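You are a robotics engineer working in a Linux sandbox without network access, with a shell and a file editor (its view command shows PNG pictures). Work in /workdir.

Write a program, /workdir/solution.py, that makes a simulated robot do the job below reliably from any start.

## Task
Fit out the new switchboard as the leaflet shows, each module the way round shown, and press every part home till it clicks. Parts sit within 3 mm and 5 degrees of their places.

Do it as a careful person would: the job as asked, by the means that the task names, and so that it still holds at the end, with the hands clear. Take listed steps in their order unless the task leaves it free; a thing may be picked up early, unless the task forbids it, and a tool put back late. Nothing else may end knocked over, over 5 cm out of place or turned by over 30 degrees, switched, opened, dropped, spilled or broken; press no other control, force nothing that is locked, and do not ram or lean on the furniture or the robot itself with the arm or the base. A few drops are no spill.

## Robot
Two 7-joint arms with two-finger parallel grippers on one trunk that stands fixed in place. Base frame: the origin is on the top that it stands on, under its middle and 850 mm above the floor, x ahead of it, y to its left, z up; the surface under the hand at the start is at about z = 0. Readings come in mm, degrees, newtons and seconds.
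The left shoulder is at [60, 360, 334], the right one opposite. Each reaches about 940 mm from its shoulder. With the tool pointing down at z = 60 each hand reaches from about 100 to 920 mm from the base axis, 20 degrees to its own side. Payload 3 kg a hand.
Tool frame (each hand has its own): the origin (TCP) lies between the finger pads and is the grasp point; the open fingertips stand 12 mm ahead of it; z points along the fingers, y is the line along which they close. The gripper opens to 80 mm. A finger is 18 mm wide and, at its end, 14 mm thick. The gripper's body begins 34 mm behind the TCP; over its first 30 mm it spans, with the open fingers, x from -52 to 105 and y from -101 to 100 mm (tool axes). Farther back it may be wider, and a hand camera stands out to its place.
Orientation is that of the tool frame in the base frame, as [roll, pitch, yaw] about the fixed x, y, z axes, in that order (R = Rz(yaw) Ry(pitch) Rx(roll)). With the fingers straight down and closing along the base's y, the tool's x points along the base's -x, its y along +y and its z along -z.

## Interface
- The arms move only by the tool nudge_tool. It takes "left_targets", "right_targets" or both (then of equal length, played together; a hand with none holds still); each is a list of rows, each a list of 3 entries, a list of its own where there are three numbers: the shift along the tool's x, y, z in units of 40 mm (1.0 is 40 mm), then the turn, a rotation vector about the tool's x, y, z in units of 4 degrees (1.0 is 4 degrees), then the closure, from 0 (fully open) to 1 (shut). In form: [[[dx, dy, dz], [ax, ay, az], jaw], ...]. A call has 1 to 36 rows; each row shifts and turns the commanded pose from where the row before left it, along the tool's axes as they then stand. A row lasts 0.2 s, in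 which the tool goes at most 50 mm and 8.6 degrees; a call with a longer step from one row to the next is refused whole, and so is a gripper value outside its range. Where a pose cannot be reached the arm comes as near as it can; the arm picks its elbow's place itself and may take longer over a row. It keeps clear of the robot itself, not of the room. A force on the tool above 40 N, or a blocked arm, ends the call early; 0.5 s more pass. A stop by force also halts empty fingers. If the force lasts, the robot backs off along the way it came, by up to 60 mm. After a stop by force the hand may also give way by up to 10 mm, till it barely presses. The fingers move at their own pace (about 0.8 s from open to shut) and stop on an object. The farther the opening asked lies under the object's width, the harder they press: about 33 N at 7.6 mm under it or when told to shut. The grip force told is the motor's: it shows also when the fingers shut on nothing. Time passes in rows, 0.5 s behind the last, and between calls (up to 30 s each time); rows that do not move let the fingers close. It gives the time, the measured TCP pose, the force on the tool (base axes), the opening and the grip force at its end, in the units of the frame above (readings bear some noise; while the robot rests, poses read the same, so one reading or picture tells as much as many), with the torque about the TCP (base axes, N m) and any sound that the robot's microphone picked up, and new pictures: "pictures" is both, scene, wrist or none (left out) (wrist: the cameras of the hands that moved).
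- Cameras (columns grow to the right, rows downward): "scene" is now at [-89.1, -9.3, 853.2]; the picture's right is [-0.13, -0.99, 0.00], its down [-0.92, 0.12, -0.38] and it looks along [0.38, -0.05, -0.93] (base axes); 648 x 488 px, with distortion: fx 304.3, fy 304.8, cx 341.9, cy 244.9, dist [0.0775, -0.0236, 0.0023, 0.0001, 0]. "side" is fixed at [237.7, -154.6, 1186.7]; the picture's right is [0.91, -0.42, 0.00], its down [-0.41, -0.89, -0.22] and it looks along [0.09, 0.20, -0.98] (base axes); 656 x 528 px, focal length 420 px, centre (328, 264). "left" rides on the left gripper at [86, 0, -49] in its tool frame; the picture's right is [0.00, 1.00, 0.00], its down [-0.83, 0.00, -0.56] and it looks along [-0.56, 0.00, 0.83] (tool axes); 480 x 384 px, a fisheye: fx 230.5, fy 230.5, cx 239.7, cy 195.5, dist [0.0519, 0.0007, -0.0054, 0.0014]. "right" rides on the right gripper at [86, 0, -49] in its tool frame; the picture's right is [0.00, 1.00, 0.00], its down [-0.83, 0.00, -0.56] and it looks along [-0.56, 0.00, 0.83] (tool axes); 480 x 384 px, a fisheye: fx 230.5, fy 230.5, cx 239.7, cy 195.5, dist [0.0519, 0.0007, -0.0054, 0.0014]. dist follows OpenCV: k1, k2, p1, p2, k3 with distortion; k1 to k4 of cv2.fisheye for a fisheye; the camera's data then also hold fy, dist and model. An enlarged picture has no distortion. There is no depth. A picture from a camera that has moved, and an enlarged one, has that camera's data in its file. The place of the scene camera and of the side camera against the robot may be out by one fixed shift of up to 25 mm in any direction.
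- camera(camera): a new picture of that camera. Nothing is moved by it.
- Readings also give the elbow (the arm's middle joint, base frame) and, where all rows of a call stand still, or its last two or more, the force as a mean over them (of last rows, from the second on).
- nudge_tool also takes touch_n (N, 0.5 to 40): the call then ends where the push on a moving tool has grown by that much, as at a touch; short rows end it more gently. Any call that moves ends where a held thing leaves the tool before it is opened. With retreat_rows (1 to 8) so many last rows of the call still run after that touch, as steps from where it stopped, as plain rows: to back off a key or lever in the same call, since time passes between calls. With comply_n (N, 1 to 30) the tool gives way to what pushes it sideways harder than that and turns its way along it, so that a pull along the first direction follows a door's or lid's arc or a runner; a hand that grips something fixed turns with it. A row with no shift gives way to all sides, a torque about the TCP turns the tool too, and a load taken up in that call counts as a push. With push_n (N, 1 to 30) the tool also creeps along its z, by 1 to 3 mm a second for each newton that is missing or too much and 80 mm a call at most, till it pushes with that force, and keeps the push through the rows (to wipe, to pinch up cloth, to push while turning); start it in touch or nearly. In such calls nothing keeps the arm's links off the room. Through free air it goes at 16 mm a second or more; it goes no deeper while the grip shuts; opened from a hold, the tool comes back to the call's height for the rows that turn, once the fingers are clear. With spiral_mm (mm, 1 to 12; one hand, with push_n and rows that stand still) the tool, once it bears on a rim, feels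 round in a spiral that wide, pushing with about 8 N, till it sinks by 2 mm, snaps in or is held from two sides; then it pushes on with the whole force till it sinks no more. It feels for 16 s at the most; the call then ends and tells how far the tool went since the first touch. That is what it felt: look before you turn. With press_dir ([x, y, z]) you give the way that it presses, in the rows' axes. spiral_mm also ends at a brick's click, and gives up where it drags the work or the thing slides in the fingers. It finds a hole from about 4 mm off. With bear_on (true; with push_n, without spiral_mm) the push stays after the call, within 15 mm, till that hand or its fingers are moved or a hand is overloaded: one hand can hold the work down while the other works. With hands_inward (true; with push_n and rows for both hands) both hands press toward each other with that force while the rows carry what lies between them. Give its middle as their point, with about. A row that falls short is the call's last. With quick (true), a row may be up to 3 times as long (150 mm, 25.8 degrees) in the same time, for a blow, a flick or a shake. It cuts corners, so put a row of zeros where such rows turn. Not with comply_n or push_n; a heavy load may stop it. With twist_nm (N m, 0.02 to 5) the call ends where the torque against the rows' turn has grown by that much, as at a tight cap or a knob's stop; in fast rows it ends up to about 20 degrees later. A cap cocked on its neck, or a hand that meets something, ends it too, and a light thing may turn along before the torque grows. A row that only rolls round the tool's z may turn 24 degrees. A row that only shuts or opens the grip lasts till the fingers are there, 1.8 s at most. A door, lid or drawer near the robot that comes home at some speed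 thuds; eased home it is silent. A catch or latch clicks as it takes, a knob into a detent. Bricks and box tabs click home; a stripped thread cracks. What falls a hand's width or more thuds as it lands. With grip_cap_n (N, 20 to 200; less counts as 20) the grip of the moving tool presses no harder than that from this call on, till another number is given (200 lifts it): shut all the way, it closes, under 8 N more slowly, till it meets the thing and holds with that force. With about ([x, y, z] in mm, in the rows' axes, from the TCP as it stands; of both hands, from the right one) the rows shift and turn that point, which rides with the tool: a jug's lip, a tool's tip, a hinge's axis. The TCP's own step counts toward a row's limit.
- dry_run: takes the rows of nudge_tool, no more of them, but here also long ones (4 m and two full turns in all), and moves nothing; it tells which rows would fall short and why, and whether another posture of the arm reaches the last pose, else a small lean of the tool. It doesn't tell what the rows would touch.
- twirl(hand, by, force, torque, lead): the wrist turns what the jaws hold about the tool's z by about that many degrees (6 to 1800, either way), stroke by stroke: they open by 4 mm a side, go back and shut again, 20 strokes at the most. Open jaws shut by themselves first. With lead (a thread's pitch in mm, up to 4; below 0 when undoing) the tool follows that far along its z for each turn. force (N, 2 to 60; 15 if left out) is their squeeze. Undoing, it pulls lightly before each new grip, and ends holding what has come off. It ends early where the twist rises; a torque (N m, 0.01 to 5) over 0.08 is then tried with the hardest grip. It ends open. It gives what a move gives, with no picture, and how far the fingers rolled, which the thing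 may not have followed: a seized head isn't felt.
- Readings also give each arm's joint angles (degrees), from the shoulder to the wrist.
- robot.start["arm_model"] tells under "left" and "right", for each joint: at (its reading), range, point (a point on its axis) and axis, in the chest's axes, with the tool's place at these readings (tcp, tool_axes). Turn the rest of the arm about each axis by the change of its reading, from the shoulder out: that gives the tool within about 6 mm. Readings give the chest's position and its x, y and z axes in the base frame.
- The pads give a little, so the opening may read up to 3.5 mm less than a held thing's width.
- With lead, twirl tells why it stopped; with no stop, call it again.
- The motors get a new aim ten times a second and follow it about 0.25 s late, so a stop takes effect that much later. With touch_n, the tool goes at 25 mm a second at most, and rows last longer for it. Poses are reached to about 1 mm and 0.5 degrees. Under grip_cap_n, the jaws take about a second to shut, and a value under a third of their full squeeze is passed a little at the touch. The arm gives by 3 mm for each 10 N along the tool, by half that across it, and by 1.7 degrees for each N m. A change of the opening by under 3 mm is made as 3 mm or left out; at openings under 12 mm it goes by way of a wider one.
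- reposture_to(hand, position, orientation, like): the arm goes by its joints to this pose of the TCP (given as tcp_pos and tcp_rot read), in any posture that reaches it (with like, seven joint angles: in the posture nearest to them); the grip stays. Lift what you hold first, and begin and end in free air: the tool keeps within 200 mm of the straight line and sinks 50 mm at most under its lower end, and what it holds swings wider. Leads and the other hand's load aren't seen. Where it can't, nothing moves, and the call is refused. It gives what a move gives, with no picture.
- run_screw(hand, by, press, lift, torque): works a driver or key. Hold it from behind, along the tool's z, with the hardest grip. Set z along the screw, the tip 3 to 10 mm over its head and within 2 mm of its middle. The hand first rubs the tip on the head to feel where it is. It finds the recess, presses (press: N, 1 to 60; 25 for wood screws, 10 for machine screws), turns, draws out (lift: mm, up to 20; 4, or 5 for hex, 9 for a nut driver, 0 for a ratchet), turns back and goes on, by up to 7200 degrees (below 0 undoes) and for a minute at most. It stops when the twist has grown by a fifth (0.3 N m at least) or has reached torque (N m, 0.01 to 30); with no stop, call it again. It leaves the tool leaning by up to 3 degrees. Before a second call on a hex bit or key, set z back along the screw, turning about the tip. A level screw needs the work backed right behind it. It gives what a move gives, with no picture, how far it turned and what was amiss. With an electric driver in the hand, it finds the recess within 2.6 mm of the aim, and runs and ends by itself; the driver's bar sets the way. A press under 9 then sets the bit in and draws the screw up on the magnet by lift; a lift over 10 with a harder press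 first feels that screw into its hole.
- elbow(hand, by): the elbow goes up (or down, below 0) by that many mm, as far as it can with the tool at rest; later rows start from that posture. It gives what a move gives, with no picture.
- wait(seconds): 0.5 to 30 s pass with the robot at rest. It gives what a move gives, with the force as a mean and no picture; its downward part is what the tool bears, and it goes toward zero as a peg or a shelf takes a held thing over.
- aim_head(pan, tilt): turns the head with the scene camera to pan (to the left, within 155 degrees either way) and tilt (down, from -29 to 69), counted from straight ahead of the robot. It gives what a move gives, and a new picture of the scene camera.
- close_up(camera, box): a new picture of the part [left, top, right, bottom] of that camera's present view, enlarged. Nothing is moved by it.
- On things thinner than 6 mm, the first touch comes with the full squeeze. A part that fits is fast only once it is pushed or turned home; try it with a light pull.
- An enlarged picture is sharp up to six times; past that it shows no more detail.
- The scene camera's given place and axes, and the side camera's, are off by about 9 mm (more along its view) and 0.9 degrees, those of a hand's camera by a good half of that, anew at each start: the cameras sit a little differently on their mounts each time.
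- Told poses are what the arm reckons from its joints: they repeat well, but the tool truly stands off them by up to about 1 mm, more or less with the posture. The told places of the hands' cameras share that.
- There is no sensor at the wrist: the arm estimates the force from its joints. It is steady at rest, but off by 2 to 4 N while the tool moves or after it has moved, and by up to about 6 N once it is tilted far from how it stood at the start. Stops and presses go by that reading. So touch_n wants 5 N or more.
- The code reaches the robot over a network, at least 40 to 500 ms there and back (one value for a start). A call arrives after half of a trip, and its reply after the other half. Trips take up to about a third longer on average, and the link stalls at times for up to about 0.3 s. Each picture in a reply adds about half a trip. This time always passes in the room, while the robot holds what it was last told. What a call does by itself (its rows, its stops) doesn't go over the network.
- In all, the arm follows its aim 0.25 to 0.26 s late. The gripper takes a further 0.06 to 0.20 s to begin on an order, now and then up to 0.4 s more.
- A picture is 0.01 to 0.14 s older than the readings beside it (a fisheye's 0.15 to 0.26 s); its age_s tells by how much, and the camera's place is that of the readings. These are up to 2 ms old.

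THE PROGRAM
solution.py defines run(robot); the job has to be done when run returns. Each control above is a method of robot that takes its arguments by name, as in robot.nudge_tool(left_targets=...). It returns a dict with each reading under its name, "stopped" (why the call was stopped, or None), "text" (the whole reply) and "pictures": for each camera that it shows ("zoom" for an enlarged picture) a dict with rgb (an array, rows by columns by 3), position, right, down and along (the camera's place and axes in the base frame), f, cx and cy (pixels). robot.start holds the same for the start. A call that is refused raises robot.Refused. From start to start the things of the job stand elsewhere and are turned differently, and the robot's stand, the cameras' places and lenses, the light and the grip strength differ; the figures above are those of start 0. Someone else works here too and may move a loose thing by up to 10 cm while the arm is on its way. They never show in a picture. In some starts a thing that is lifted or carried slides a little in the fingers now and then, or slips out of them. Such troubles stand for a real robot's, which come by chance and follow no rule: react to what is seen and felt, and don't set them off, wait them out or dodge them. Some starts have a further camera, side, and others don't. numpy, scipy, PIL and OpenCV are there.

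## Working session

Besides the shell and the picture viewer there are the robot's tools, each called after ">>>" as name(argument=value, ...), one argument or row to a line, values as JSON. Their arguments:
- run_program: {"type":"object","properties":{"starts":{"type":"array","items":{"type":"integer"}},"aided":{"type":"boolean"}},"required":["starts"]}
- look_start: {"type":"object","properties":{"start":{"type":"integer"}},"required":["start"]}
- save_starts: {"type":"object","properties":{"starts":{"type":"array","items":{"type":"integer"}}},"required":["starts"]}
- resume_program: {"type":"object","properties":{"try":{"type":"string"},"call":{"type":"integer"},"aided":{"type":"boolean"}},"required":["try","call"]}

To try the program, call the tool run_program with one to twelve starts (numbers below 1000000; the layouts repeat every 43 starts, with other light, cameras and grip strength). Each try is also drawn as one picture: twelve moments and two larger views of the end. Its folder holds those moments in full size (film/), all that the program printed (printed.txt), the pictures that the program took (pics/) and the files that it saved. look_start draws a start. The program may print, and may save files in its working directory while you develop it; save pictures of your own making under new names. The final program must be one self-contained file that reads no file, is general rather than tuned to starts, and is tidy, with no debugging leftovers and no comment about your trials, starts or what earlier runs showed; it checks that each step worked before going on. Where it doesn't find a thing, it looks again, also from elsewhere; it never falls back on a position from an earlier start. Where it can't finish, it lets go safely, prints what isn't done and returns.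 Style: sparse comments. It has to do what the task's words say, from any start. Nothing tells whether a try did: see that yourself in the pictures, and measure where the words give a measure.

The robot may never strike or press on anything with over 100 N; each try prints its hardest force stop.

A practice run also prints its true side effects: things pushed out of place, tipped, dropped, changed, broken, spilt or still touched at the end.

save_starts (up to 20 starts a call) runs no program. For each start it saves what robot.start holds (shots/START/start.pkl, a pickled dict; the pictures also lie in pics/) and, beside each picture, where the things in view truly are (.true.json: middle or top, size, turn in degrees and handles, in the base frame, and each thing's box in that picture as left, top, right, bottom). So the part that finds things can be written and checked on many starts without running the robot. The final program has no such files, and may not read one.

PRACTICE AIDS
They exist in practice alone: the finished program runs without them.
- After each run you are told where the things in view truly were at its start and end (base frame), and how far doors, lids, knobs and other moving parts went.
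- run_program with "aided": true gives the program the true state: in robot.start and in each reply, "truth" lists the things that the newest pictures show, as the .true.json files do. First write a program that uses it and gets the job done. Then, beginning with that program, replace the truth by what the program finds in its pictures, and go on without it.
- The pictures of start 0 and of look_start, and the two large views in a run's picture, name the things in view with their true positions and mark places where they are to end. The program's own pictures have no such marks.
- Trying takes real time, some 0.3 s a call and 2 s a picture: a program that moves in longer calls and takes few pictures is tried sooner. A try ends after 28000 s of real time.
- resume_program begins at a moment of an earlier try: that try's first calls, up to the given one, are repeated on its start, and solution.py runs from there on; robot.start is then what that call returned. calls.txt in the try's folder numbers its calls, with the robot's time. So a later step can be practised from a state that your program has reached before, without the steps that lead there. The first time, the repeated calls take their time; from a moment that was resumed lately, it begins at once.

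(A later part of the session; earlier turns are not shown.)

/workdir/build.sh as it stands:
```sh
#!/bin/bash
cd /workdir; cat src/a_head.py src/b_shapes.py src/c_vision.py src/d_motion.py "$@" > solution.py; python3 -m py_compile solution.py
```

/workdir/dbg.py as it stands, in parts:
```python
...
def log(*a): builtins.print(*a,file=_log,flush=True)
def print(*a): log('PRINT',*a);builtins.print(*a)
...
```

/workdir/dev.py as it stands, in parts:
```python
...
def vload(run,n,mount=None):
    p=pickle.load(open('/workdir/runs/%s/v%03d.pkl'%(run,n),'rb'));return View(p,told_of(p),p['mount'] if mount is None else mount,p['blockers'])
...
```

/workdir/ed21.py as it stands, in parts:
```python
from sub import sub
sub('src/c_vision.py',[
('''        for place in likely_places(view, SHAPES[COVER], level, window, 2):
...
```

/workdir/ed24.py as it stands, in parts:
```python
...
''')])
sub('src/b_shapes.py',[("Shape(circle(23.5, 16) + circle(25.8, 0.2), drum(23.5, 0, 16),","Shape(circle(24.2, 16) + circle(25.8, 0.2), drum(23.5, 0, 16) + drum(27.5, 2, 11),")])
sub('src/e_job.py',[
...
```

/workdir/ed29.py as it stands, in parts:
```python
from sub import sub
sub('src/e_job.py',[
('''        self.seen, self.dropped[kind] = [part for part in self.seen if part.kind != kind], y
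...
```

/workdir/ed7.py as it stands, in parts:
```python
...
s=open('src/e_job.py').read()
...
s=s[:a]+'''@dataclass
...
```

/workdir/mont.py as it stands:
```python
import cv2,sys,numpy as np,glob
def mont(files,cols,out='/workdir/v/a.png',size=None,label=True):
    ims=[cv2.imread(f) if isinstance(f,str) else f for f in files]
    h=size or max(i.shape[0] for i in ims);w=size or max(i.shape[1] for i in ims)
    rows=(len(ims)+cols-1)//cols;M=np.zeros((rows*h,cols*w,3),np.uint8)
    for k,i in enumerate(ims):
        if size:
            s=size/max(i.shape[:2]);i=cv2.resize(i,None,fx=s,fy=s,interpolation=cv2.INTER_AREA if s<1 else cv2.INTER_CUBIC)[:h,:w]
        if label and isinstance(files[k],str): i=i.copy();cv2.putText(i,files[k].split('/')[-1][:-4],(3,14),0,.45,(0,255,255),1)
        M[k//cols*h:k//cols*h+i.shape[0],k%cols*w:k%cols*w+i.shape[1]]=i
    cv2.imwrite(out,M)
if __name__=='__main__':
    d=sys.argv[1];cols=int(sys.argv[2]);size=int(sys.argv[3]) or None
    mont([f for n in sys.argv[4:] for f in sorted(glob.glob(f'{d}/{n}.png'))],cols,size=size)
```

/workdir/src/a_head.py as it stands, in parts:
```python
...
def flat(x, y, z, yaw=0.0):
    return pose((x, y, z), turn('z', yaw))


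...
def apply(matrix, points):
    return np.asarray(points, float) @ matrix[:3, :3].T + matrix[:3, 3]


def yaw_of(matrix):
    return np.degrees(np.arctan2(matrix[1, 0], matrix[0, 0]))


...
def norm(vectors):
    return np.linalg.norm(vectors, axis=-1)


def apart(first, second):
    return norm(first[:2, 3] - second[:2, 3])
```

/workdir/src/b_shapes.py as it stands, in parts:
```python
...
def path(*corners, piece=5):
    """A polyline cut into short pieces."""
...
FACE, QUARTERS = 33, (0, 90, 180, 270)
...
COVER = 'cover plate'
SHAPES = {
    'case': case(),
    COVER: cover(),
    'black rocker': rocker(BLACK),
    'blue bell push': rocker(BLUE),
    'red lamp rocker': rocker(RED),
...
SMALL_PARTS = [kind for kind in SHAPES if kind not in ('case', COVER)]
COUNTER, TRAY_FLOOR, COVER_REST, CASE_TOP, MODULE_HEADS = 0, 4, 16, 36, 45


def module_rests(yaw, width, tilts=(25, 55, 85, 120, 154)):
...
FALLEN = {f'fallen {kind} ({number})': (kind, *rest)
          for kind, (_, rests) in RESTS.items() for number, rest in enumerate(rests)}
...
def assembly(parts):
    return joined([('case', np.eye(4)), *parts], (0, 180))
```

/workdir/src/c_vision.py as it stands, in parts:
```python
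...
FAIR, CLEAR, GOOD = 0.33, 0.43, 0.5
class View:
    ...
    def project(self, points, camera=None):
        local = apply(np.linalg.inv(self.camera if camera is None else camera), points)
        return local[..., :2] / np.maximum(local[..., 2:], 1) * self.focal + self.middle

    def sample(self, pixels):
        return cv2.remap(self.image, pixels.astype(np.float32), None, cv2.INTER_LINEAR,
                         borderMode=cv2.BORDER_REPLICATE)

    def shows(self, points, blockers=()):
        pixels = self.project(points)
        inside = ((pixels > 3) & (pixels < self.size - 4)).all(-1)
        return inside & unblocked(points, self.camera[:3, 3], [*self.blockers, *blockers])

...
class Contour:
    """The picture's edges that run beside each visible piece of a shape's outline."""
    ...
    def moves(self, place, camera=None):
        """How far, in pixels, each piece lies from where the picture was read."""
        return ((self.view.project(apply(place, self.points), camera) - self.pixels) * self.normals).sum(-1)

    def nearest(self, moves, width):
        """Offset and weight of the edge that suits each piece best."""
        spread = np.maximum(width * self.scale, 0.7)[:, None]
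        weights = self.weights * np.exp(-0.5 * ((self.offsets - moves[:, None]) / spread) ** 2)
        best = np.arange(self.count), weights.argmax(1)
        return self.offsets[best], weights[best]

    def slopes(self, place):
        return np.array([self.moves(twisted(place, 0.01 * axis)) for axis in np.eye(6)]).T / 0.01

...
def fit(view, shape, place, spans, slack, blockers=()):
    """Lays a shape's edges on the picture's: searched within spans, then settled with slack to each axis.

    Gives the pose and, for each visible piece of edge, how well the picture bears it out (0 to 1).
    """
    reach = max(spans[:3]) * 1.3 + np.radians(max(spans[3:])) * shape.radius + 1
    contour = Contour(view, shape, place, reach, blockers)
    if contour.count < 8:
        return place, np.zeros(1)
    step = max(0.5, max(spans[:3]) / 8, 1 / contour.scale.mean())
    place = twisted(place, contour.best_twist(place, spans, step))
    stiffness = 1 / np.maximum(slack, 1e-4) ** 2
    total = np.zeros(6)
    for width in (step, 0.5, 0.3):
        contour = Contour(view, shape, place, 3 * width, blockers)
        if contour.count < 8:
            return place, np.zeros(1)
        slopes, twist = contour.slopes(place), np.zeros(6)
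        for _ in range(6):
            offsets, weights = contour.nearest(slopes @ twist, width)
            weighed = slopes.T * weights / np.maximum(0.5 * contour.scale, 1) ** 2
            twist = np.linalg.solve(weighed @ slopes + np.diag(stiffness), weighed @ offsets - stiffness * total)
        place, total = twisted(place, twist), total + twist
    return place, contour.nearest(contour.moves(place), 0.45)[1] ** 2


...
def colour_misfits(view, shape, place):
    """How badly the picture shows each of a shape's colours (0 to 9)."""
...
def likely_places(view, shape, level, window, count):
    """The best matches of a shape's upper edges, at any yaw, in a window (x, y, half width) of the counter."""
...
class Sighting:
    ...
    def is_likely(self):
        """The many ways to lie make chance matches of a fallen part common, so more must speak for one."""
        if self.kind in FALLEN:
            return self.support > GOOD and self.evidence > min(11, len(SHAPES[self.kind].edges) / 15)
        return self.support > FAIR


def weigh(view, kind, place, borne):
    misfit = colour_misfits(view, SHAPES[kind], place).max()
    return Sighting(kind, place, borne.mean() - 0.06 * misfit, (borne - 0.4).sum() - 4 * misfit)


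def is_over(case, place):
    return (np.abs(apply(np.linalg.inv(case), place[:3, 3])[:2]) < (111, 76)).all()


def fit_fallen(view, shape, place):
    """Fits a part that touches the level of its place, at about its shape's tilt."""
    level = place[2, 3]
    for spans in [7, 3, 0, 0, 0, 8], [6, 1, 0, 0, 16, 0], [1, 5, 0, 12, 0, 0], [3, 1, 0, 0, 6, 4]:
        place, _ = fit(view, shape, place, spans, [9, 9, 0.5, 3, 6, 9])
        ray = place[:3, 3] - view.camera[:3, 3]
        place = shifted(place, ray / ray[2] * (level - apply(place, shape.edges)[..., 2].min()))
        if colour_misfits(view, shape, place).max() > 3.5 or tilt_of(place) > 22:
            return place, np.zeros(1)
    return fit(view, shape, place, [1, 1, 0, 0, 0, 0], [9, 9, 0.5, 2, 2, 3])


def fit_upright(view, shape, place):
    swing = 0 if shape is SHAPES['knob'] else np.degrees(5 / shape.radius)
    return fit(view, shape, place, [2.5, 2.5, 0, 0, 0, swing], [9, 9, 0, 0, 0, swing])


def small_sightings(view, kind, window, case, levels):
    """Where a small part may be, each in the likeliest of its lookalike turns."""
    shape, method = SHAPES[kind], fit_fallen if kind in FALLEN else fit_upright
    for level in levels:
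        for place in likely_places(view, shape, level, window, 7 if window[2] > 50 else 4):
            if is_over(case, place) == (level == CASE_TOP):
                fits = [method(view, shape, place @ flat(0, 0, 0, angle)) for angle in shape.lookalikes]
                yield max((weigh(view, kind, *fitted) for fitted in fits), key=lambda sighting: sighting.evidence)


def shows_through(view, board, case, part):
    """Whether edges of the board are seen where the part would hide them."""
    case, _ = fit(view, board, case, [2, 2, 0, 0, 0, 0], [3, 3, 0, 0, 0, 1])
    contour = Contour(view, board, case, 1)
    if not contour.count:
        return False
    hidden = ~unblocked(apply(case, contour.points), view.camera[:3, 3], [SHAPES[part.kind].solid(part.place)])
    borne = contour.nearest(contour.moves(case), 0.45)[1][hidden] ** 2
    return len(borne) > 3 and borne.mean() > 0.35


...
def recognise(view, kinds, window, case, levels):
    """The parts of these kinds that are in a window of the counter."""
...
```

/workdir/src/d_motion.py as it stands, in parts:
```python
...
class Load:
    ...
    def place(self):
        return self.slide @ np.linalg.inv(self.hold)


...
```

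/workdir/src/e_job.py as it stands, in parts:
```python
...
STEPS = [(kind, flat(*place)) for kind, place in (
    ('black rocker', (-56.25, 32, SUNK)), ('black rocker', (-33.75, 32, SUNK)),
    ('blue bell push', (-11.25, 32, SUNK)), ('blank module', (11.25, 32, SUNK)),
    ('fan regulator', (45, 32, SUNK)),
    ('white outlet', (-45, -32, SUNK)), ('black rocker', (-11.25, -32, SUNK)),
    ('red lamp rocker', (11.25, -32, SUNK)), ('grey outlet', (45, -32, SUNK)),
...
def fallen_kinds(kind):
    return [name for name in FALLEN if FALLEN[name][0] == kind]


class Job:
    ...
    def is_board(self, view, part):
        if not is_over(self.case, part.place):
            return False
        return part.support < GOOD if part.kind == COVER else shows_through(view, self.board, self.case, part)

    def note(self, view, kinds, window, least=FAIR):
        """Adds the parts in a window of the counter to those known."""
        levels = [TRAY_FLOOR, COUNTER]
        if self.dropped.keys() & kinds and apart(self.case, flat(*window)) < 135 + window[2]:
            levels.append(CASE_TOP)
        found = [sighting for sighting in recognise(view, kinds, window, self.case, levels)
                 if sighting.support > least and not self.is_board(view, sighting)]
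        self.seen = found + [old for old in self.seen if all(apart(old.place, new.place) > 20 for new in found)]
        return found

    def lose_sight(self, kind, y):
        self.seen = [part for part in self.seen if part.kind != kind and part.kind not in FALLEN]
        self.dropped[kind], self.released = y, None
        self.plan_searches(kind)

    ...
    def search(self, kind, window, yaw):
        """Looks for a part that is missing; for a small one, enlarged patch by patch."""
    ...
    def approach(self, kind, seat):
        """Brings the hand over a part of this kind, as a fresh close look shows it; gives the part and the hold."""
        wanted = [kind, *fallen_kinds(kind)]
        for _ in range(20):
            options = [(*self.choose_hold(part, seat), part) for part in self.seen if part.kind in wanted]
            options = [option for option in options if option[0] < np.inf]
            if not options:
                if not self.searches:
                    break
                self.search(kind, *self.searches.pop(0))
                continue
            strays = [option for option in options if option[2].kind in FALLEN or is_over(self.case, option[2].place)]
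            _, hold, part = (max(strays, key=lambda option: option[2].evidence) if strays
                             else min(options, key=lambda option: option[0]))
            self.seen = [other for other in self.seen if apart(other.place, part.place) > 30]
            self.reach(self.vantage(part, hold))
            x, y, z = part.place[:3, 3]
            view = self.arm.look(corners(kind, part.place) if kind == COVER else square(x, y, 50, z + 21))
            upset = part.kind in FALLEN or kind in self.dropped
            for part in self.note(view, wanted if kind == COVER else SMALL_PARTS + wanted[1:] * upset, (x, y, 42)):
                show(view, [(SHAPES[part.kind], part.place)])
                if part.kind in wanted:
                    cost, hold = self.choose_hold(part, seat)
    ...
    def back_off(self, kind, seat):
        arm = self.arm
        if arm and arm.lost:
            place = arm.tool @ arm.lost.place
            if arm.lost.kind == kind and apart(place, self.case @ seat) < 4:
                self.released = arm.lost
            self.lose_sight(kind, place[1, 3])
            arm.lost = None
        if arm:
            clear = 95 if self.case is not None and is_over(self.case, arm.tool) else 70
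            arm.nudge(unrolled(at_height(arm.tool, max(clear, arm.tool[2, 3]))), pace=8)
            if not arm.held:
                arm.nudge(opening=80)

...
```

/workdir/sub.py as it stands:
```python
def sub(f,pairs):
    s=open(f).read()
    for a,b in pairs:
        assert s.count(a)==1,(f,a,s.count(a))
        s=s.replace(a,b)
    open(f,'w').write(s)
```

View /workdir/v/a.png

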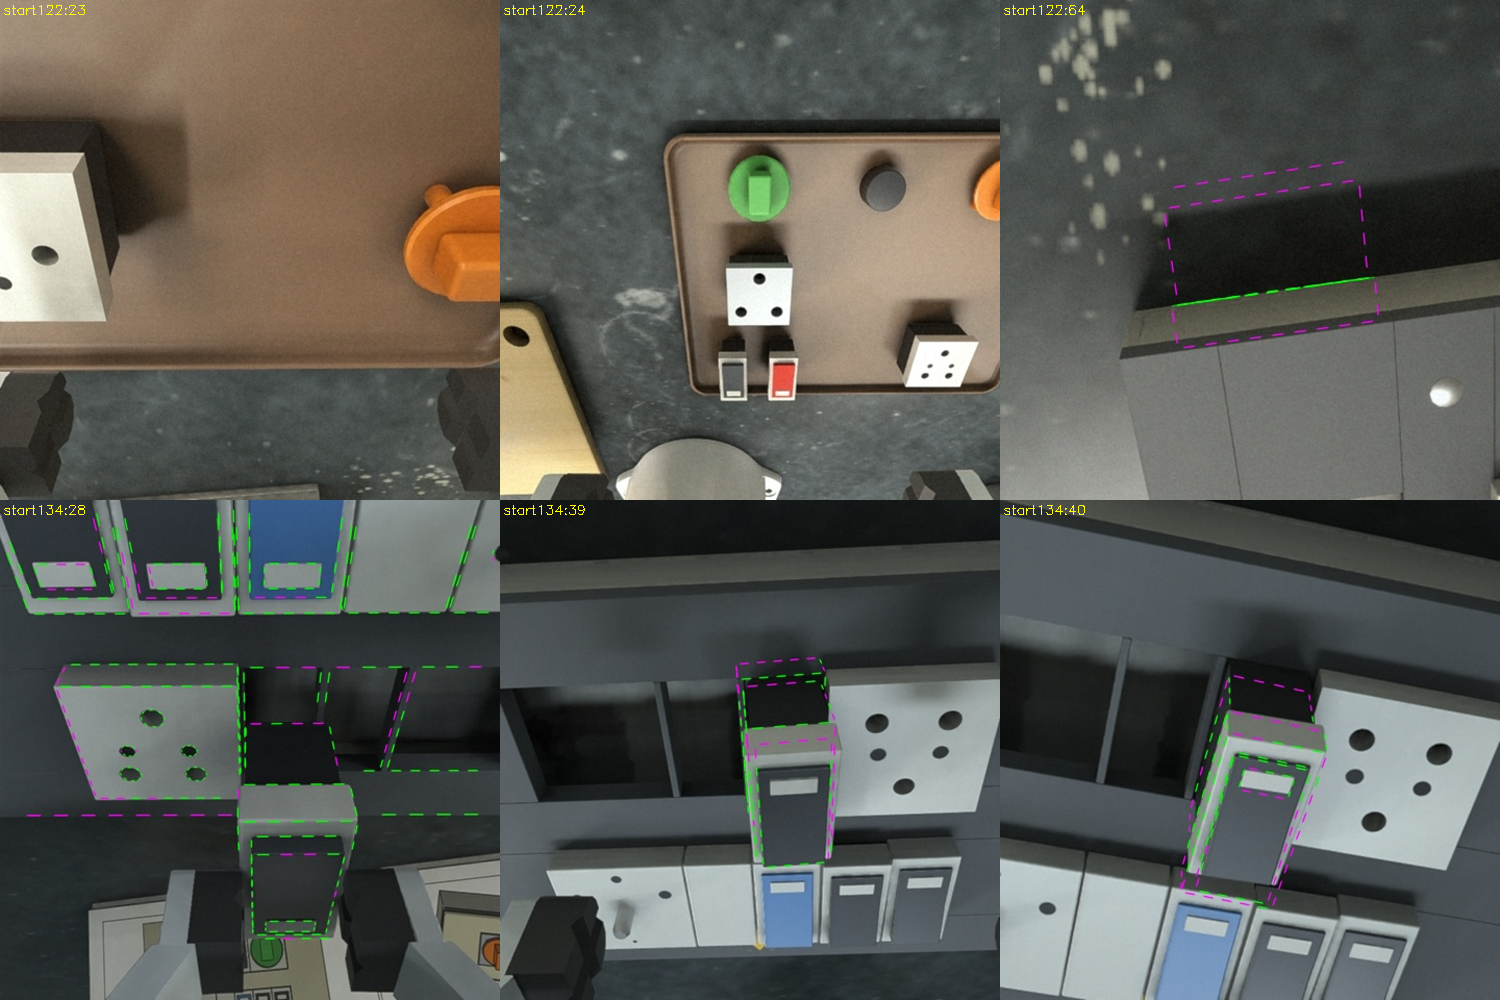

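```bash
cd /workdir && cat dev.py; cat > t78.py <<'E'
from dev import *
case=flat(250,-124,0,-172);T=flat(253,152,4,-90)
for n in range(23,184):
    v=vload('056_start122',n)
    if v.shows(apply(T,SHAPES['white outlet'].edges[:,0])).mean()>.9:
        p,b=fit_upright(v,SHAPES['white outlet'],T);s=weigh(v,'white outlet',p,b)
        sp=apply(p,SHAPES['white outlet'].spots)
        print(n,round(v.focal),p[:2,3].round(1),round(yaw_of(p),1),round(b.mean(),2),colour_misfits(v,SHAPES['white outlet'],p).round(1),round(s.support,2),v.sample(v.project(sp)[None])[0].mean(1).round())
E
python3 t78.py
```

```text
import pickle,glob,sys,time
for f in ('a_head','b_shapes','c_vision'): exec(open(f'/workdir/src/{f}.py').read())
from mont import mont
np.set_printoptions(precision=2,suppress=True,linewidth=200)
def load(f): return pickle.load(open(f+'.pkl','rb'))
def hand_blocks(w):
    return np.array([block(20,15.5,-10,13,y=s*(w/2+7.4)) for s in (1,-1)]+[block(24,33,-40,-8,y=s*(w/2+16)) for s in (1,-1)]+[block(87,202,-100,-33,x=-8.5)],float)
def view_of(p,k):
    return View(p,told_of(p),np.array(k,float),[(pose(p['tcp'],p['R']),hand_blocks(p.get('width',80)))])
def draw(v,items,scale=1,rgb=None,thin=1):
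    im=np.clip(v.image,0,255).astype(np.uint8)[:,:,::-1].copy() if rgb is None else rgb[:,:,::-1].copy()
    im=cv2.resize(im,None,fx=scale,fy=scale,interpolation=cv2.INTER_CUBIC)
    for shape,T in items:
        c=Contour(v,shape,T,1)
        if not c.count: continue
        w=c.nearest(c.moves(T),.35)[1]
        for e,wi in zip(v.project(apply(T,shape.edges[c.shown])),w):
            m=e.mean(0);e=(m+(e-m)*.6+.5)*scale-.5
            cv2.line(im,tuple((e[0]*16).astype(int)),tuple((e[1]*16).astype(int)),(0,255,0) if wi>.4 else (255,0,255),1,cv2.LINE_AA,4)
    return im

NAME={'switchboard case':'case','white outlet module':'white outlet','grey outlet module':'grey outlet','black fan knob':'knob','green safety cap':'green cap','orange safety cap':'orange cap'}
def things(dd): return [(NAME.get(t['name'],t['name']),flat(*t['centre'][:2],t['foot_top_z'][0],t['yaw'])) for t in pickle.load(open(dd+'/truth.pk','rb')) if NAME.get(t['name'],t['name']) in SHAPES]
def vload(run,n,mount=None):
    p=pickle.load(open('/workdir/runs/%s/v%03d.pkl'%(run,n),'rb'));return View(p,told_of(p),p['mount'] if mount is None else mount,p['blockers'])
def told_of(p):
    return p['told'] if 'told' in p else pose(p['position'],Rotation.from_matrix(np.c_[p['right'],p['down'],p['along']]).as_matrix())
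24 360 [253.7 151.7] -90.5 0.81 [0.9 0. ] 0.76 [252. 254. 250. 251.  54.  58.  54. 110. 110. 254. 254. 254. 253. 255. 253. 253.]
34 357 [253.7 151.1] -90.7 0.66 [0.9 0. ] 0.61 [254. 254. 251. 254.  58.  55.  57. 119. 119. 254. 254. 255. 255. 253. 255. 254.]
38 870 [253.4 150.9] -90.3 0.77 [0.6 0. ] 0.73 [238. 244. 242. 249.  70.  70.  69.  89.  90. 243. 244. 244. 248. 246. 247. 245.]
40 719 [253.5 151. ] -90.3 0.75 [0.9 0. ] 0.7 [255. 255. 253. 254.  85.  87.  84. 108. 109. 255. 254. 253. 254. 254. 254. 254.]
80 276 [254.3 153. ] -90.7 0.79 [1.9 0.1] 0.67 [231. 230. 225. 232.  85.  88.  97. 151. 157. 235. 234. 233. 232. 234. 233. 235.]
89 276 [253.9 151.4] -90.5 0.81 [0.9 0. ] 0.75 [241. 242. 239. 242.  64.  62.  62. 123. 123. 244. 244. 244. 242. 243. 241. 244.]
91 728 [254.  151.7] -90.3 0.89 [0.7 0. ] 0.85 [254. 254. 254. 255.  71.  73.  76. 103. 100. 254. 254. 255. 255. 253. 254. 255.]
92 716 [254.  151.7] -90.3 0.87 [0.8 0. ] 0.82 [255. 253. 255. 254.  79.  81.  79. 108. 110. 254. 254. 255. 254. 255. 253. 254.]
93 627 [254.  151.8] -90.3 0.87 [0.7 0. ] 0.83 [251. 248. 250. 250.  71.  74.  72. 104. 104. 251. 250. 248. 250. 249. 250. 249.]
95 481 [254.1 151.8] -90.3 0.85 [0.8 0. ] 0.8 [240. 242. 241. 240.  65.  61.  59. 103. 103. 241. 239. 240. 238. 243. 244. 241.]
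97 410 [254.1 151.8] -90.3 0.81 [0.8 0. ] 0.76 [253. 253. 252. 252.  69.  60.  63. 108. 112. 254. 253. 253. 254. 253. 254. 254.]
134 276 [254.1 151.5] -90.3 0.78 [0.7 0. ] 0.74 [248. 248. 246. 247.  60.  57.  54. 108. 107. 248. 248. 247. 247. 250. 247. 250.]
144 275 [253.6 151. ] -90.6 0.7 [1.2 0. ] 0.63 [240. 243. 237. 241.  67.  70.  66. 145. 139. 242. 245. 244. 243. 243. 244. 244.]
146 797 [253.8 151.6] -90.6 0.85 [0.9 0. ] 0.79 [254. 253. 254. 255.  88.  90.  87.  97. 100. 254. 254. 253. 253. 255. 252. 255.]
148 713 [253.8 151.6] -90.6 0.83 [0.7 0. ] 0.79 [229. 230. 230. 229.  73.  72.  72.  82.  84. 231. 231. 230. 230. 230. 231. 231.]
150 600 [253.9 151.6] -90.5 0.82 [0.8 0. ] 0.78 [235. 235. 236. 234.  64.  64.  68.  86.  86. 236. 235. 237. 238. 236. 237. 235.]
```

```bash
cd /workdir && cat > t79.py <<'E'
from dev import *
case=flat(250,-124,0,-172);T=flat(253,152,4,-90);k='white outlet'
F=[n for n in FALLEN if FALLEN[n][0]==k]
for n,w in (38,(225,150,55)),(93,(225,150,55)),(148,(225,150,55)):
    v=vload('056_start122',n)
    print(n,[(p[:2,3].round(),round(yaw_of(p))) for p in likely_places(v,SHAPES[k],4,w,7)])
    S=[s for kk in SMALL_PARTS+F for s in small_sightings(v,kk,w,case,[4,0])]
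    for s in sorted(S,key=lambda s:-s.evidence)[:6]: print('   ',s.kind,s.place[:3,3].round(),round(yaw_of(s.place)),round(s.support,2),round(s.evidence),s.is_likely)
    print([(s.kind,s.place[:2,3].round()) for s in recognise(v,SMALL_PARTS+F,w,case,[4,0])])
E
python3 t79.py
```

```text
38 [(array([252., 150.]), -90), (array([240., 152.]), 90), (array([252., 134.]), -90), (array([252., 168.]), -90), (array([275., 150.]), 82), (array([257., 106.]), 0), (array([263., 142.]), 90)]
    white outlet [253. 151.   4.] -90 0.73 44 True
    white outlet [250. 152.   0.] -90 0.54 19 True
    blank module [265. 151.   4.] 0 0.52 8 True
    blank module [253. 139.   4.] 90 0.49 6 True
    blank module [262. 151.  -0.] 179 0.49 6 True
    blank module [251. 140.   0.] 90 0.45 3 True
[('white outlet', array([253., 151.]))]
93 [(array([254., 152.]), -90), (array([240., 152.]), 90), (array([254., 134.]), -90), (array([254., 170.]), -90), (array([276., 152.]), 98), (array([256., 107.]), 180), (array([242., 168.]), 98)]
    white outlet [254. 152.   4.] -90 0.83 46 True
    white outlet [252. 152.   0.] -90 0.54 16 True
    blank module [254. 163.   4.] 90 0.55 7 True
    blank module [265. 152.   4.] 0 0.52 6 True
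    blank module [263. 152.  -0.] 0 0.49 4 True
    grey outlet [254. 152.   4.] -90 0.39 4 True
[('white outlet', array([254., 152.]))]
148 [(array([254., 152.]), -90), (array([240., 152.]), 90), (array([254., 134.]), -90), (array([254., 170.]), -90), (array([263., 143.]), 90), (array([275., 150.]), 82), (array([242., 132.]), 98)]
    white outlet [254. 152.   4.] -91 0.79 51 True
    white outlet [251. 153.   0.] -91 0.58 25 True
    blank module [254. 140.   4.] 89 0.6 14 True
    grey outlet [254. 152.   4.] -91 0.41 11 True
    blank module [251. 142.   0.] 89 0.55 10 True
    blank module [265. 151.   4.] 180 0.52 8 True
[('white outlet', array([254., 152.]))]
```

```bash
cd /workdir && cat > t80.py <<'E'
from dev import *
import re,os,scipy.linalg as sl
def worst(v,s):
    c=Contour(v,SHAPES[s.kind],s.place,1);w=c.nearest(c.moves(s.place),.45)[1]**2;n=c.normals
    return sl.eigvalsh(n.T*w@n,n.T@n)[0]
fs=sorted(glob.glob('runs/04*/log.txt')+glob.glob('runs/05*/log.txt'))
for f in fs[int(sys.argv[1])::2]:
    run=f.split('/')[1];L=open(f).read().split('\n');cnt=0
    for i,l in enumerate(L):
        m=re.search(r'\[v(\d+)\] close (fallen (.*) \(\d+\)) \[(.*?)\]',l)
        if not m or not os.path.exists('runs/%s/v%s.pkl'%(run,m[1])): continue
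        x,y,z=map(float,m[4].split());k=m[3]
        real=any(q.startswith('stand up') for q in L[i+1:i+7]) and 'second look' in L[i+1]+L[i+2]
        cnt+=not real
        if cnt>6 and not real: continue
        v=vload(run,int(m[1]));over=z>25
        S=recognise(v,[n for n in FALLEN if FALLEN[n][0]==k],(x,y,42),flat(x if over else 2000,y,0),[36] if over else [4,0])
        S=[s for s in S if norm(s.place[:2,3]-(x,y))<15]
        for s in S[:1]: print('REAL' if real else '    ',run,m[1],s.kind,s.place[:3,3].round(),'%.2f %.0f worst %.2f'%(s.support,s.evidence,worst(v,s)),flush=True)
E
(timeout 560 python3 t80.py 0 > o1.txt 2>&1 & timeout 560 python3 t80.py 1 > o2.txt 2>&1; wait); cat o1.txt o2.txt | sort
```

```text
     040_start45 025 fallen blue bell push (5) [478. 160.  -2.] 0.68 13 worst 0.29
     040_start45 036 fallen blue bell push (2) [445. 142.   8.] 0.56 16 worst 0.14
     040_start45 037 fallen blue bell push (0) [471. 117.   0.] 0.74 13 worst 0.47
     040_start45 041 fallen blue bell push (5) [470.  83.   2.] 0.59 10 worst 0.36
     040_start45 042 fallen blue bell push (0) [471. 118.   0.] 0.67 12 worst 0.51
     040_start50 041 fallen red lamp rocker (2) [368. 298.   2.] 0.69 27 worst 0.66
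     040_start50 043 fallen red lamp rocker (7) [370. 302.   7.] 0.61 23 worst 0.27
     040_start50 045 fallen red lamp rocker (2) [368. 297.   2.] 0.68 26 worst 0.64
     040_start50 047 fallen red lamp rocker (2) [370. 296.   2.] 0.67 25 worst 0.65
     040_start50 049 fallen red lamp rocker (2) [370. 296.   2.] 0.68 26 worst 0.65
     040_start50 051 fallen red lamp rocker (2) [370. 296.   2.] 0.66 24 worst 0.64
     040_start54 024 fallen blue bell push (2) [188. 120.   4.] 0.74 29 worst 0.59
     040_start54 056 fallen grey outlet (6) [230. 118.   0.] 0.83 49 worst 0.71
     040_start54 058 fallen grey outlet (2) [446.  46.   2.] 0.52 21 worst 0.27
     040_start54 083 fallen knob (0) [434.  69.   5.] 0.53 4 worst 0.35
     040_start59 038 fallen blue bell push (2) [469.  75.   1.] 0.61 21 worst 0.29
     040_start59 040 fallen blue bell push (2) [459.  67.   5.] 0.52 16 worst 0.28
     040_start59 078 fallen blue bell push (0) [468. 170.   5.] 0.68 13 worst 0.67
     040_start62 018 fallen black rocker (1) [297. 242.   3.] 0.72 27 worst 0.71
     040_start62 074 fallen grey outlet (5) [297. 336.   4.] 0.80 30 worst 0.70
     040_start67 018 fallen black rocker (9) [221. 196.   8.] 0.75 37 worst 0.63
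     040_start67 020 fallen black rocker (9) [221. 196.   8.] 0.78 40 worst 0.65
     040_start67 022 fallen black rocker (9) [221. 195.   8.] 0.71 28 worst 0.65
     040_start67 024 fallen black rocker (9) [227. 196.   5.] 0.58 17 worst 0.39
     040_start67 026 fallen black rocker (9) [228. 195.   5.] 0.61 18 worst 0.39
     040_start67 028 fallen black rocker (9) [218. 196.   4.] 0.69 26 worst 0.64
     041_start50 010 fallen red lamp rocker (2) [380. 289.   2.] 0.80 38 worst 0.80
     041_start50 013 fallen red lamp rocker (2) [381. 287.   2.] 0.71 28 worst 0.68
     041_start50 067 fallen red lamp rocker (2) [483.  94.   8.] 0.63 27 worst 0.33
     041_start50 073 fallen red lamp rocker (2) [374. 641.  -0.] 0.55 13 worst 0.58
     041_start50 074 fallen red lamp rocker (2) [375. 642.   4.] 0.74 32 worst 0.54
     041_start50 093 fallen red lamp rocker (2) [345. 561.  -0.] 0.51 10 worst 0.54
     042_start46 069 fallen red lamp rocker (2) [472. 133.   4.] 0.55 14 worst 0.23
     042_start55 051 fallen white outlet (5) [467. 159.   1.] 0.65 26 worst 0.23
     055_start114 043 fallen blue bell push (2) [357. -91.   2.] 0.58 20 worst 0.06
     055_start114 045 fallen blue bell push (2) [362. -71.   4.] 0.53 16 worst 0.03
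REAL 041_start50 015 fallen red lamp rocker (2) [475. 106.   1.] 0.62 20 worst 0.30
REAL 041_start50 063 fallen red lamp rocker (2) [381. 290.   1.] 0.70 32 worst 0.58
REAL 041_start50 068 fallen red lamp rocker (2) [378. 562.   0.] 0.67 17 worst 0.71
REAL 041_start50 069 fallen red lamp rocker (2) [379. 562.   4.] 0.70 29 worst 0.52
REAL 041_start50 078 fallen red lamp rocker (2) [375. 681.  -0.] 0.62 19 worst 0.61
REAL 041_start50 079 fallen red lamp rocker (2) [375. 681.   4.] 0.74 32 worst 0.55
REAL 041_start50 083 fallen red lamp rocker (2) [345. 562.  -0.] 0.53 12 worst 0.55
REAL 041_start50 084 fallen red lamp rocker (2) [344. 562.   0.] 0.73 31 worst 0.72
REAL 041_start50 088 fallen red lamp rocker (2) [376. 681.   0.] 0.62 14 worst 0.67
REAL 041_start50 089 fallen red lamp rocker (2) [376. 681.   3.] 0.77 35 worst 0.60
REAL 041_start50 099 fallen red lamp rocker (2) [365. 564.   0.] 0.79 43 worst 0.72
REAL 041_start50 103 fallen red lamp rocker (2) [376. 641.  -0.] 0.54 13 worst 0.59
REAL 041_start50 104 fallen red lamp rocker (2) [376. 641.   4.] 0.73 31 worst 0.52
REAL 041_start50 107 fallen red lamp rocker (7) [350. 559.   2.] 0.65 20 worst 0.26
REAL 041_start50 108 fallen red lamp rocker (2) [345. 562.   4.] 0.73 31 worst 0.60
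REAL 041_start50 112 fallen red lamp rocker (2) [374. 681.   0.] 0.66 17 worst 0.69
REAL 041_start50 113 fallen red lamp rocker (2) [374. 681.   0.] 0.78 35 worst 0.67
REAL 041_start50 117 fallen red lamp rocker (2) [345. 561.  -0.] 0.53 12 worst 0.55
REAL 041_start50 118 fallen red lamp rocker (2) [344. 561.  -0.] 0.74 31 worst 0.72
REAL 041_start50 122 fallen red lamp rocker (2) [376. 641.   0.] 0.62 14 worst 0.68
REAL 041_start50 123 fallen red lamp rocker (2) [376. 641.  -0.] 0.75 33 worst 0.66
REAL 041_start50 130 fallen red lamp rocker (9) [361. 556.   6.] 0.79 41 worst 0.69
REAL 042_start46 043 fallen white outlet (2) [310. 248.   4.] 0.73 41 worst 0.71
REAL 042_start46 065 fallen red lamp rocker (2) [413. 128.   5.] 0.84 41 worst 0.64
REAL 042_start55 031 fallen fan regulator (2) [267. 148.   0.] 0.81 46 worst 0.81
REAL 042_start55 082 fallen red lamp rocker (2) [249. 342.   4.] 0.72 27 worst 0.65
REAL 042_start55 085 fallen red lamp rocker (2) [377. 573.   0.] 0.60 17 worst 0.55
REAL 042_start55 086 fallen red lamp rocker (2) [377. 573.   3.] 0.79 42 worst 0.60
REAL 042_start63 018 fallen black rocker (7) [301. 349.   4.] 0.81 30 worst 0.73
REAL 042_start63 021 fallen black rocker (7) [374. 557.   0.] 0.67 21 worst 0.63
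REAL 042_start63 022 fallen black rocker (7) [375. 556.   4.] 0.69 24 worst 0.67
REAL 042_start63 078 fallen fan regulator (4) [286. 140.   5.] 0.74 47 worst 0.68
REAL 042_start63 081 fallen fan regulator (2) [376. 538.  -0.] 0.72 26 worst 0.73
REAL 042_start63 082 fallen fan regulator (2) [377. 538.  -0.] 0.79 46 worst 0.65
REAL 055_start114 036 fallen blue bell push (2) [237. -52.  36.] 0.78 32 worst 0.74
```

```bash
cd /workdir && cat > ed30.py <<'E'
from sub import sub
sub('src/e_job.py',[
('''            if arm.lost.kind == kind and apart(place, self.case @ seat) < 4:
                self.released = arm.lost
            self.lose_sight(kind, place[1, 3])
''','''            self.lose_sight(kind, place[1, 3])
            if arm.lost.kind == kind and apart(place, self.case @ seat) < 4:
                self.released = arm.lost
'''),
('''        self.seen = found + [old for old in self.seen if all(apart(old.place, new.place) > 20 for new in found)]
''','''        self.seen = found + [old for old in self.seen if not any(new.replaces(old) for new in found)]
'''),
('''            levels.append(CASE_TOP)
''','''            levels += [CASE_TOP, *IN_SLOT]
'''),
('''        return part.support < GOOD if part.kind == COVER else shows_through(view, self.board, self.case, part)
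''','''        if part.kind == COVER:
            return part.support < GOOD
        fitted = part.place[2, 3] < 30 and any(apart(part.place, self.case @ seat) < 16 for _, seat in self.fitted)
        return fitted and part.kind not in FALLEN or shows_through(view, self.board, self.case, part)
'''),
('''        wanted = [kind, *fallen_kinds(kind)]
        for _ in range(20):
''','''        wanted = [kind, *fallen_kinds(kind)]

        def order(option):
            cost, _, part = option
            astray = part.kind in FALLEN or is_over(self.case, part.place)
            return astray != (kind in self.dropped), -part.evidence if astray else cost

        for _ in range(20):
'''),
('''            strays = [option for option in options if option[2].kind in FALLEN or is_over(self.case, option[2].place)]
            _, hold, part = (max(strays, key=lambda option: option[2].evidence) if strays
                             else min(options, key=lambda option: option[0]))
''','''            _, hold, part = min(options, key=order)
''')])
sub('src/b_shapes.py',[("MODULE_HEADS = 0, 4, 16, 36, 45\n","MODULE_HEADS = 0, 4, 16, 36, 45\nIN_SLOT = 14, 28.5\n")])
sub('src/c_vision.py',[
('''        return self.support > FAIR

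''','''        return self.support > FAIR

    def replaces(self, older):
        return apart(self.place, older.place) < 20 and (self.kind == older.kind or self.evidence > older.evidence)

'''),
('''def fit_fallen(''','''def is_cornered(view, shape, place):
    """Whether the picture bears out a shape's edges in every direction, as a mere straight rim would not."""
    contour = Contour(view, shape, place, 1)
    if not contour.count:
        return False
    return np.linalg.eigvalsh(contour.normals.T * (contour.borne(place) - 0.22) @ contour.normals)[0] > 0


def fit_fallen('''),
('''    return fit(view, shape, place, [1, 1, 0, 0, 0, 0], [9, 9, 0.5, 2, 2, 3])
''','''    place, borne = fit(view, shape, place, [1, 1, 0, 0, 0, 0], [9, 9, 0.5, 2, 2, 3])
    return place, borne * is_cornered(view, shape, place)
'''),
('''    def slopes(self, place):''','''    def borne(self, place):
        """How well the picture bears out each piece (0 to 1)."""
        return self.nearest(self.moves(place), 0.45)[1] ** 2

    def slopes(self, place):'''),
("return place, contour.nearest(contour.moves(place), 0.45)[1] ** 2","return place, contour.borne(place)"),
("contour.nearest(contour.moves(case), 0.45)[1][hidden] ** 2","contour.borne(case)[hidden]"),
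("how well the picture bears it out (0 to 1).","how well the picture bears it out."),
('''    for level in levels:
        for place in likely_places(view, shape, level, window, 7 if window[2] > 50 else 4):
            if is_over(case, place) == (level == CASE_TOP):
''','''    for level in levels:
        if level in IN_SLOT and (kind in FALLEN or shape.top < FACE):
            continue
        for place in likely_places(view, shape, level, window, 7 if window[2] > 50 else 4):
            if is_over(case, place) == (level > TRAY_FLOOR):
''')])
E
python3 ed30.py; cat > t81.py <<'E'
from dev import *
exec(open('src/d_motion.py').read());log=lambda *a:None
exec(open('src/e_job.py').read())
def job(case,n,dropped):
    j=Job.__new__(Job);j.case=case;j.fitted=STEPS[:n];j.board=assembly(j.fitted);j.seen=[];j.dropped=dropped;return j
def pr(S): print([(s.kind,s.place[:3,3].round().tolist(),round(yaw_of(s.place)),round(s.support,2),round(s.evidence)) for s in S])
j=job(flat(262,-24,0,77.3),6,{'black rocker':-42});k='black rocker';n=30
for x in 135,225,315,400:
    for y in -92,8:
        t=time.time();S=j.note(vload('056_start134',n),SMALL_PARTS+fallen_kinds(k),(x,y,55),CLEAR);print(n,round(time.time()-t),end=' ');pr(S);n+=1
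for n in 39,40: pr(j.note(vload('056_start134',n),SMALL_PARTS+fallen_kinds(k),(288,-42,42)))
j=job(flat(250,-124,0,-172),5,{});k='white outlet'
for n,x,y in (64,364,-70),(68,370,-117),(119,368,-95),(122,366,-85): pr(j.note(vload('056_start122',n),SMALL_PARTS+fallen_kinds(k),(x,y,42)))
n=35
for x in 135,225,315,400:
    for y in 50,150: j.note(vload('056_start122',n),SMALL_PARTS+fallen_kinds(k),(x,y,55),CLEAR);n+=1
pr(j.seen)
E
python3 t81.py
```

```text
30 6 []
31 8 []
32 14 []
33 13 []
34 14 [('black rocker', [288.0, -42.0, 36.0], 76, np.float64(0.5), 12)]
35 13 [('black rocker', [287.0, -42.0, 36.0], 75, np.float64(0.5), 12)]
36 15 [('fallen black rocker (5)', [452.0, -53.0, 2.0], -89, np.float64(0.64), 12), ('blank module', [452.0, -113.0, 4.0], 2, np.float64(0.52), 6), ('blank module', [452.0, -92.0, 4.0], 2, np.float64(0.49), 3)]
37 15 [('blank module', [450.0, -46.0, 4.0], 2, np.float64(0.55), 6), ('blank module', [448.0, 53.0, 4.0], 1, np.float64(0.43), 2)]
[('black rocker', [283.0, -42.0, 29.0], 77, np.float64(0.56), 16)]
[('black rocker', [282.0, -42.0, 29.0], 76, np.float64(0.54), 16)]
[]
[]
[]
[]
[('orange cap', [379.0, 134.0, 4.0], 89, np.float64(0.56), 21), ('blank module', [265.0, 151.0, 4.0], 0, np.float64(0.51), 7), ('white outlet', [253.0, 151.0, 4.0], -90, np.float64(0.73), 44)]
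```

```bash
cd /workdir && python3 final.py; ./build.sh src/e_job.py dbg.py; cat p40.py
```

```text
undefined set()
unused set()
unused attrs set()
1563 lines; longest 120 ; over 125: 0
del STEPS[10:]
def _run(robot):
    restore(robot,'046_start35/state525').run()
```

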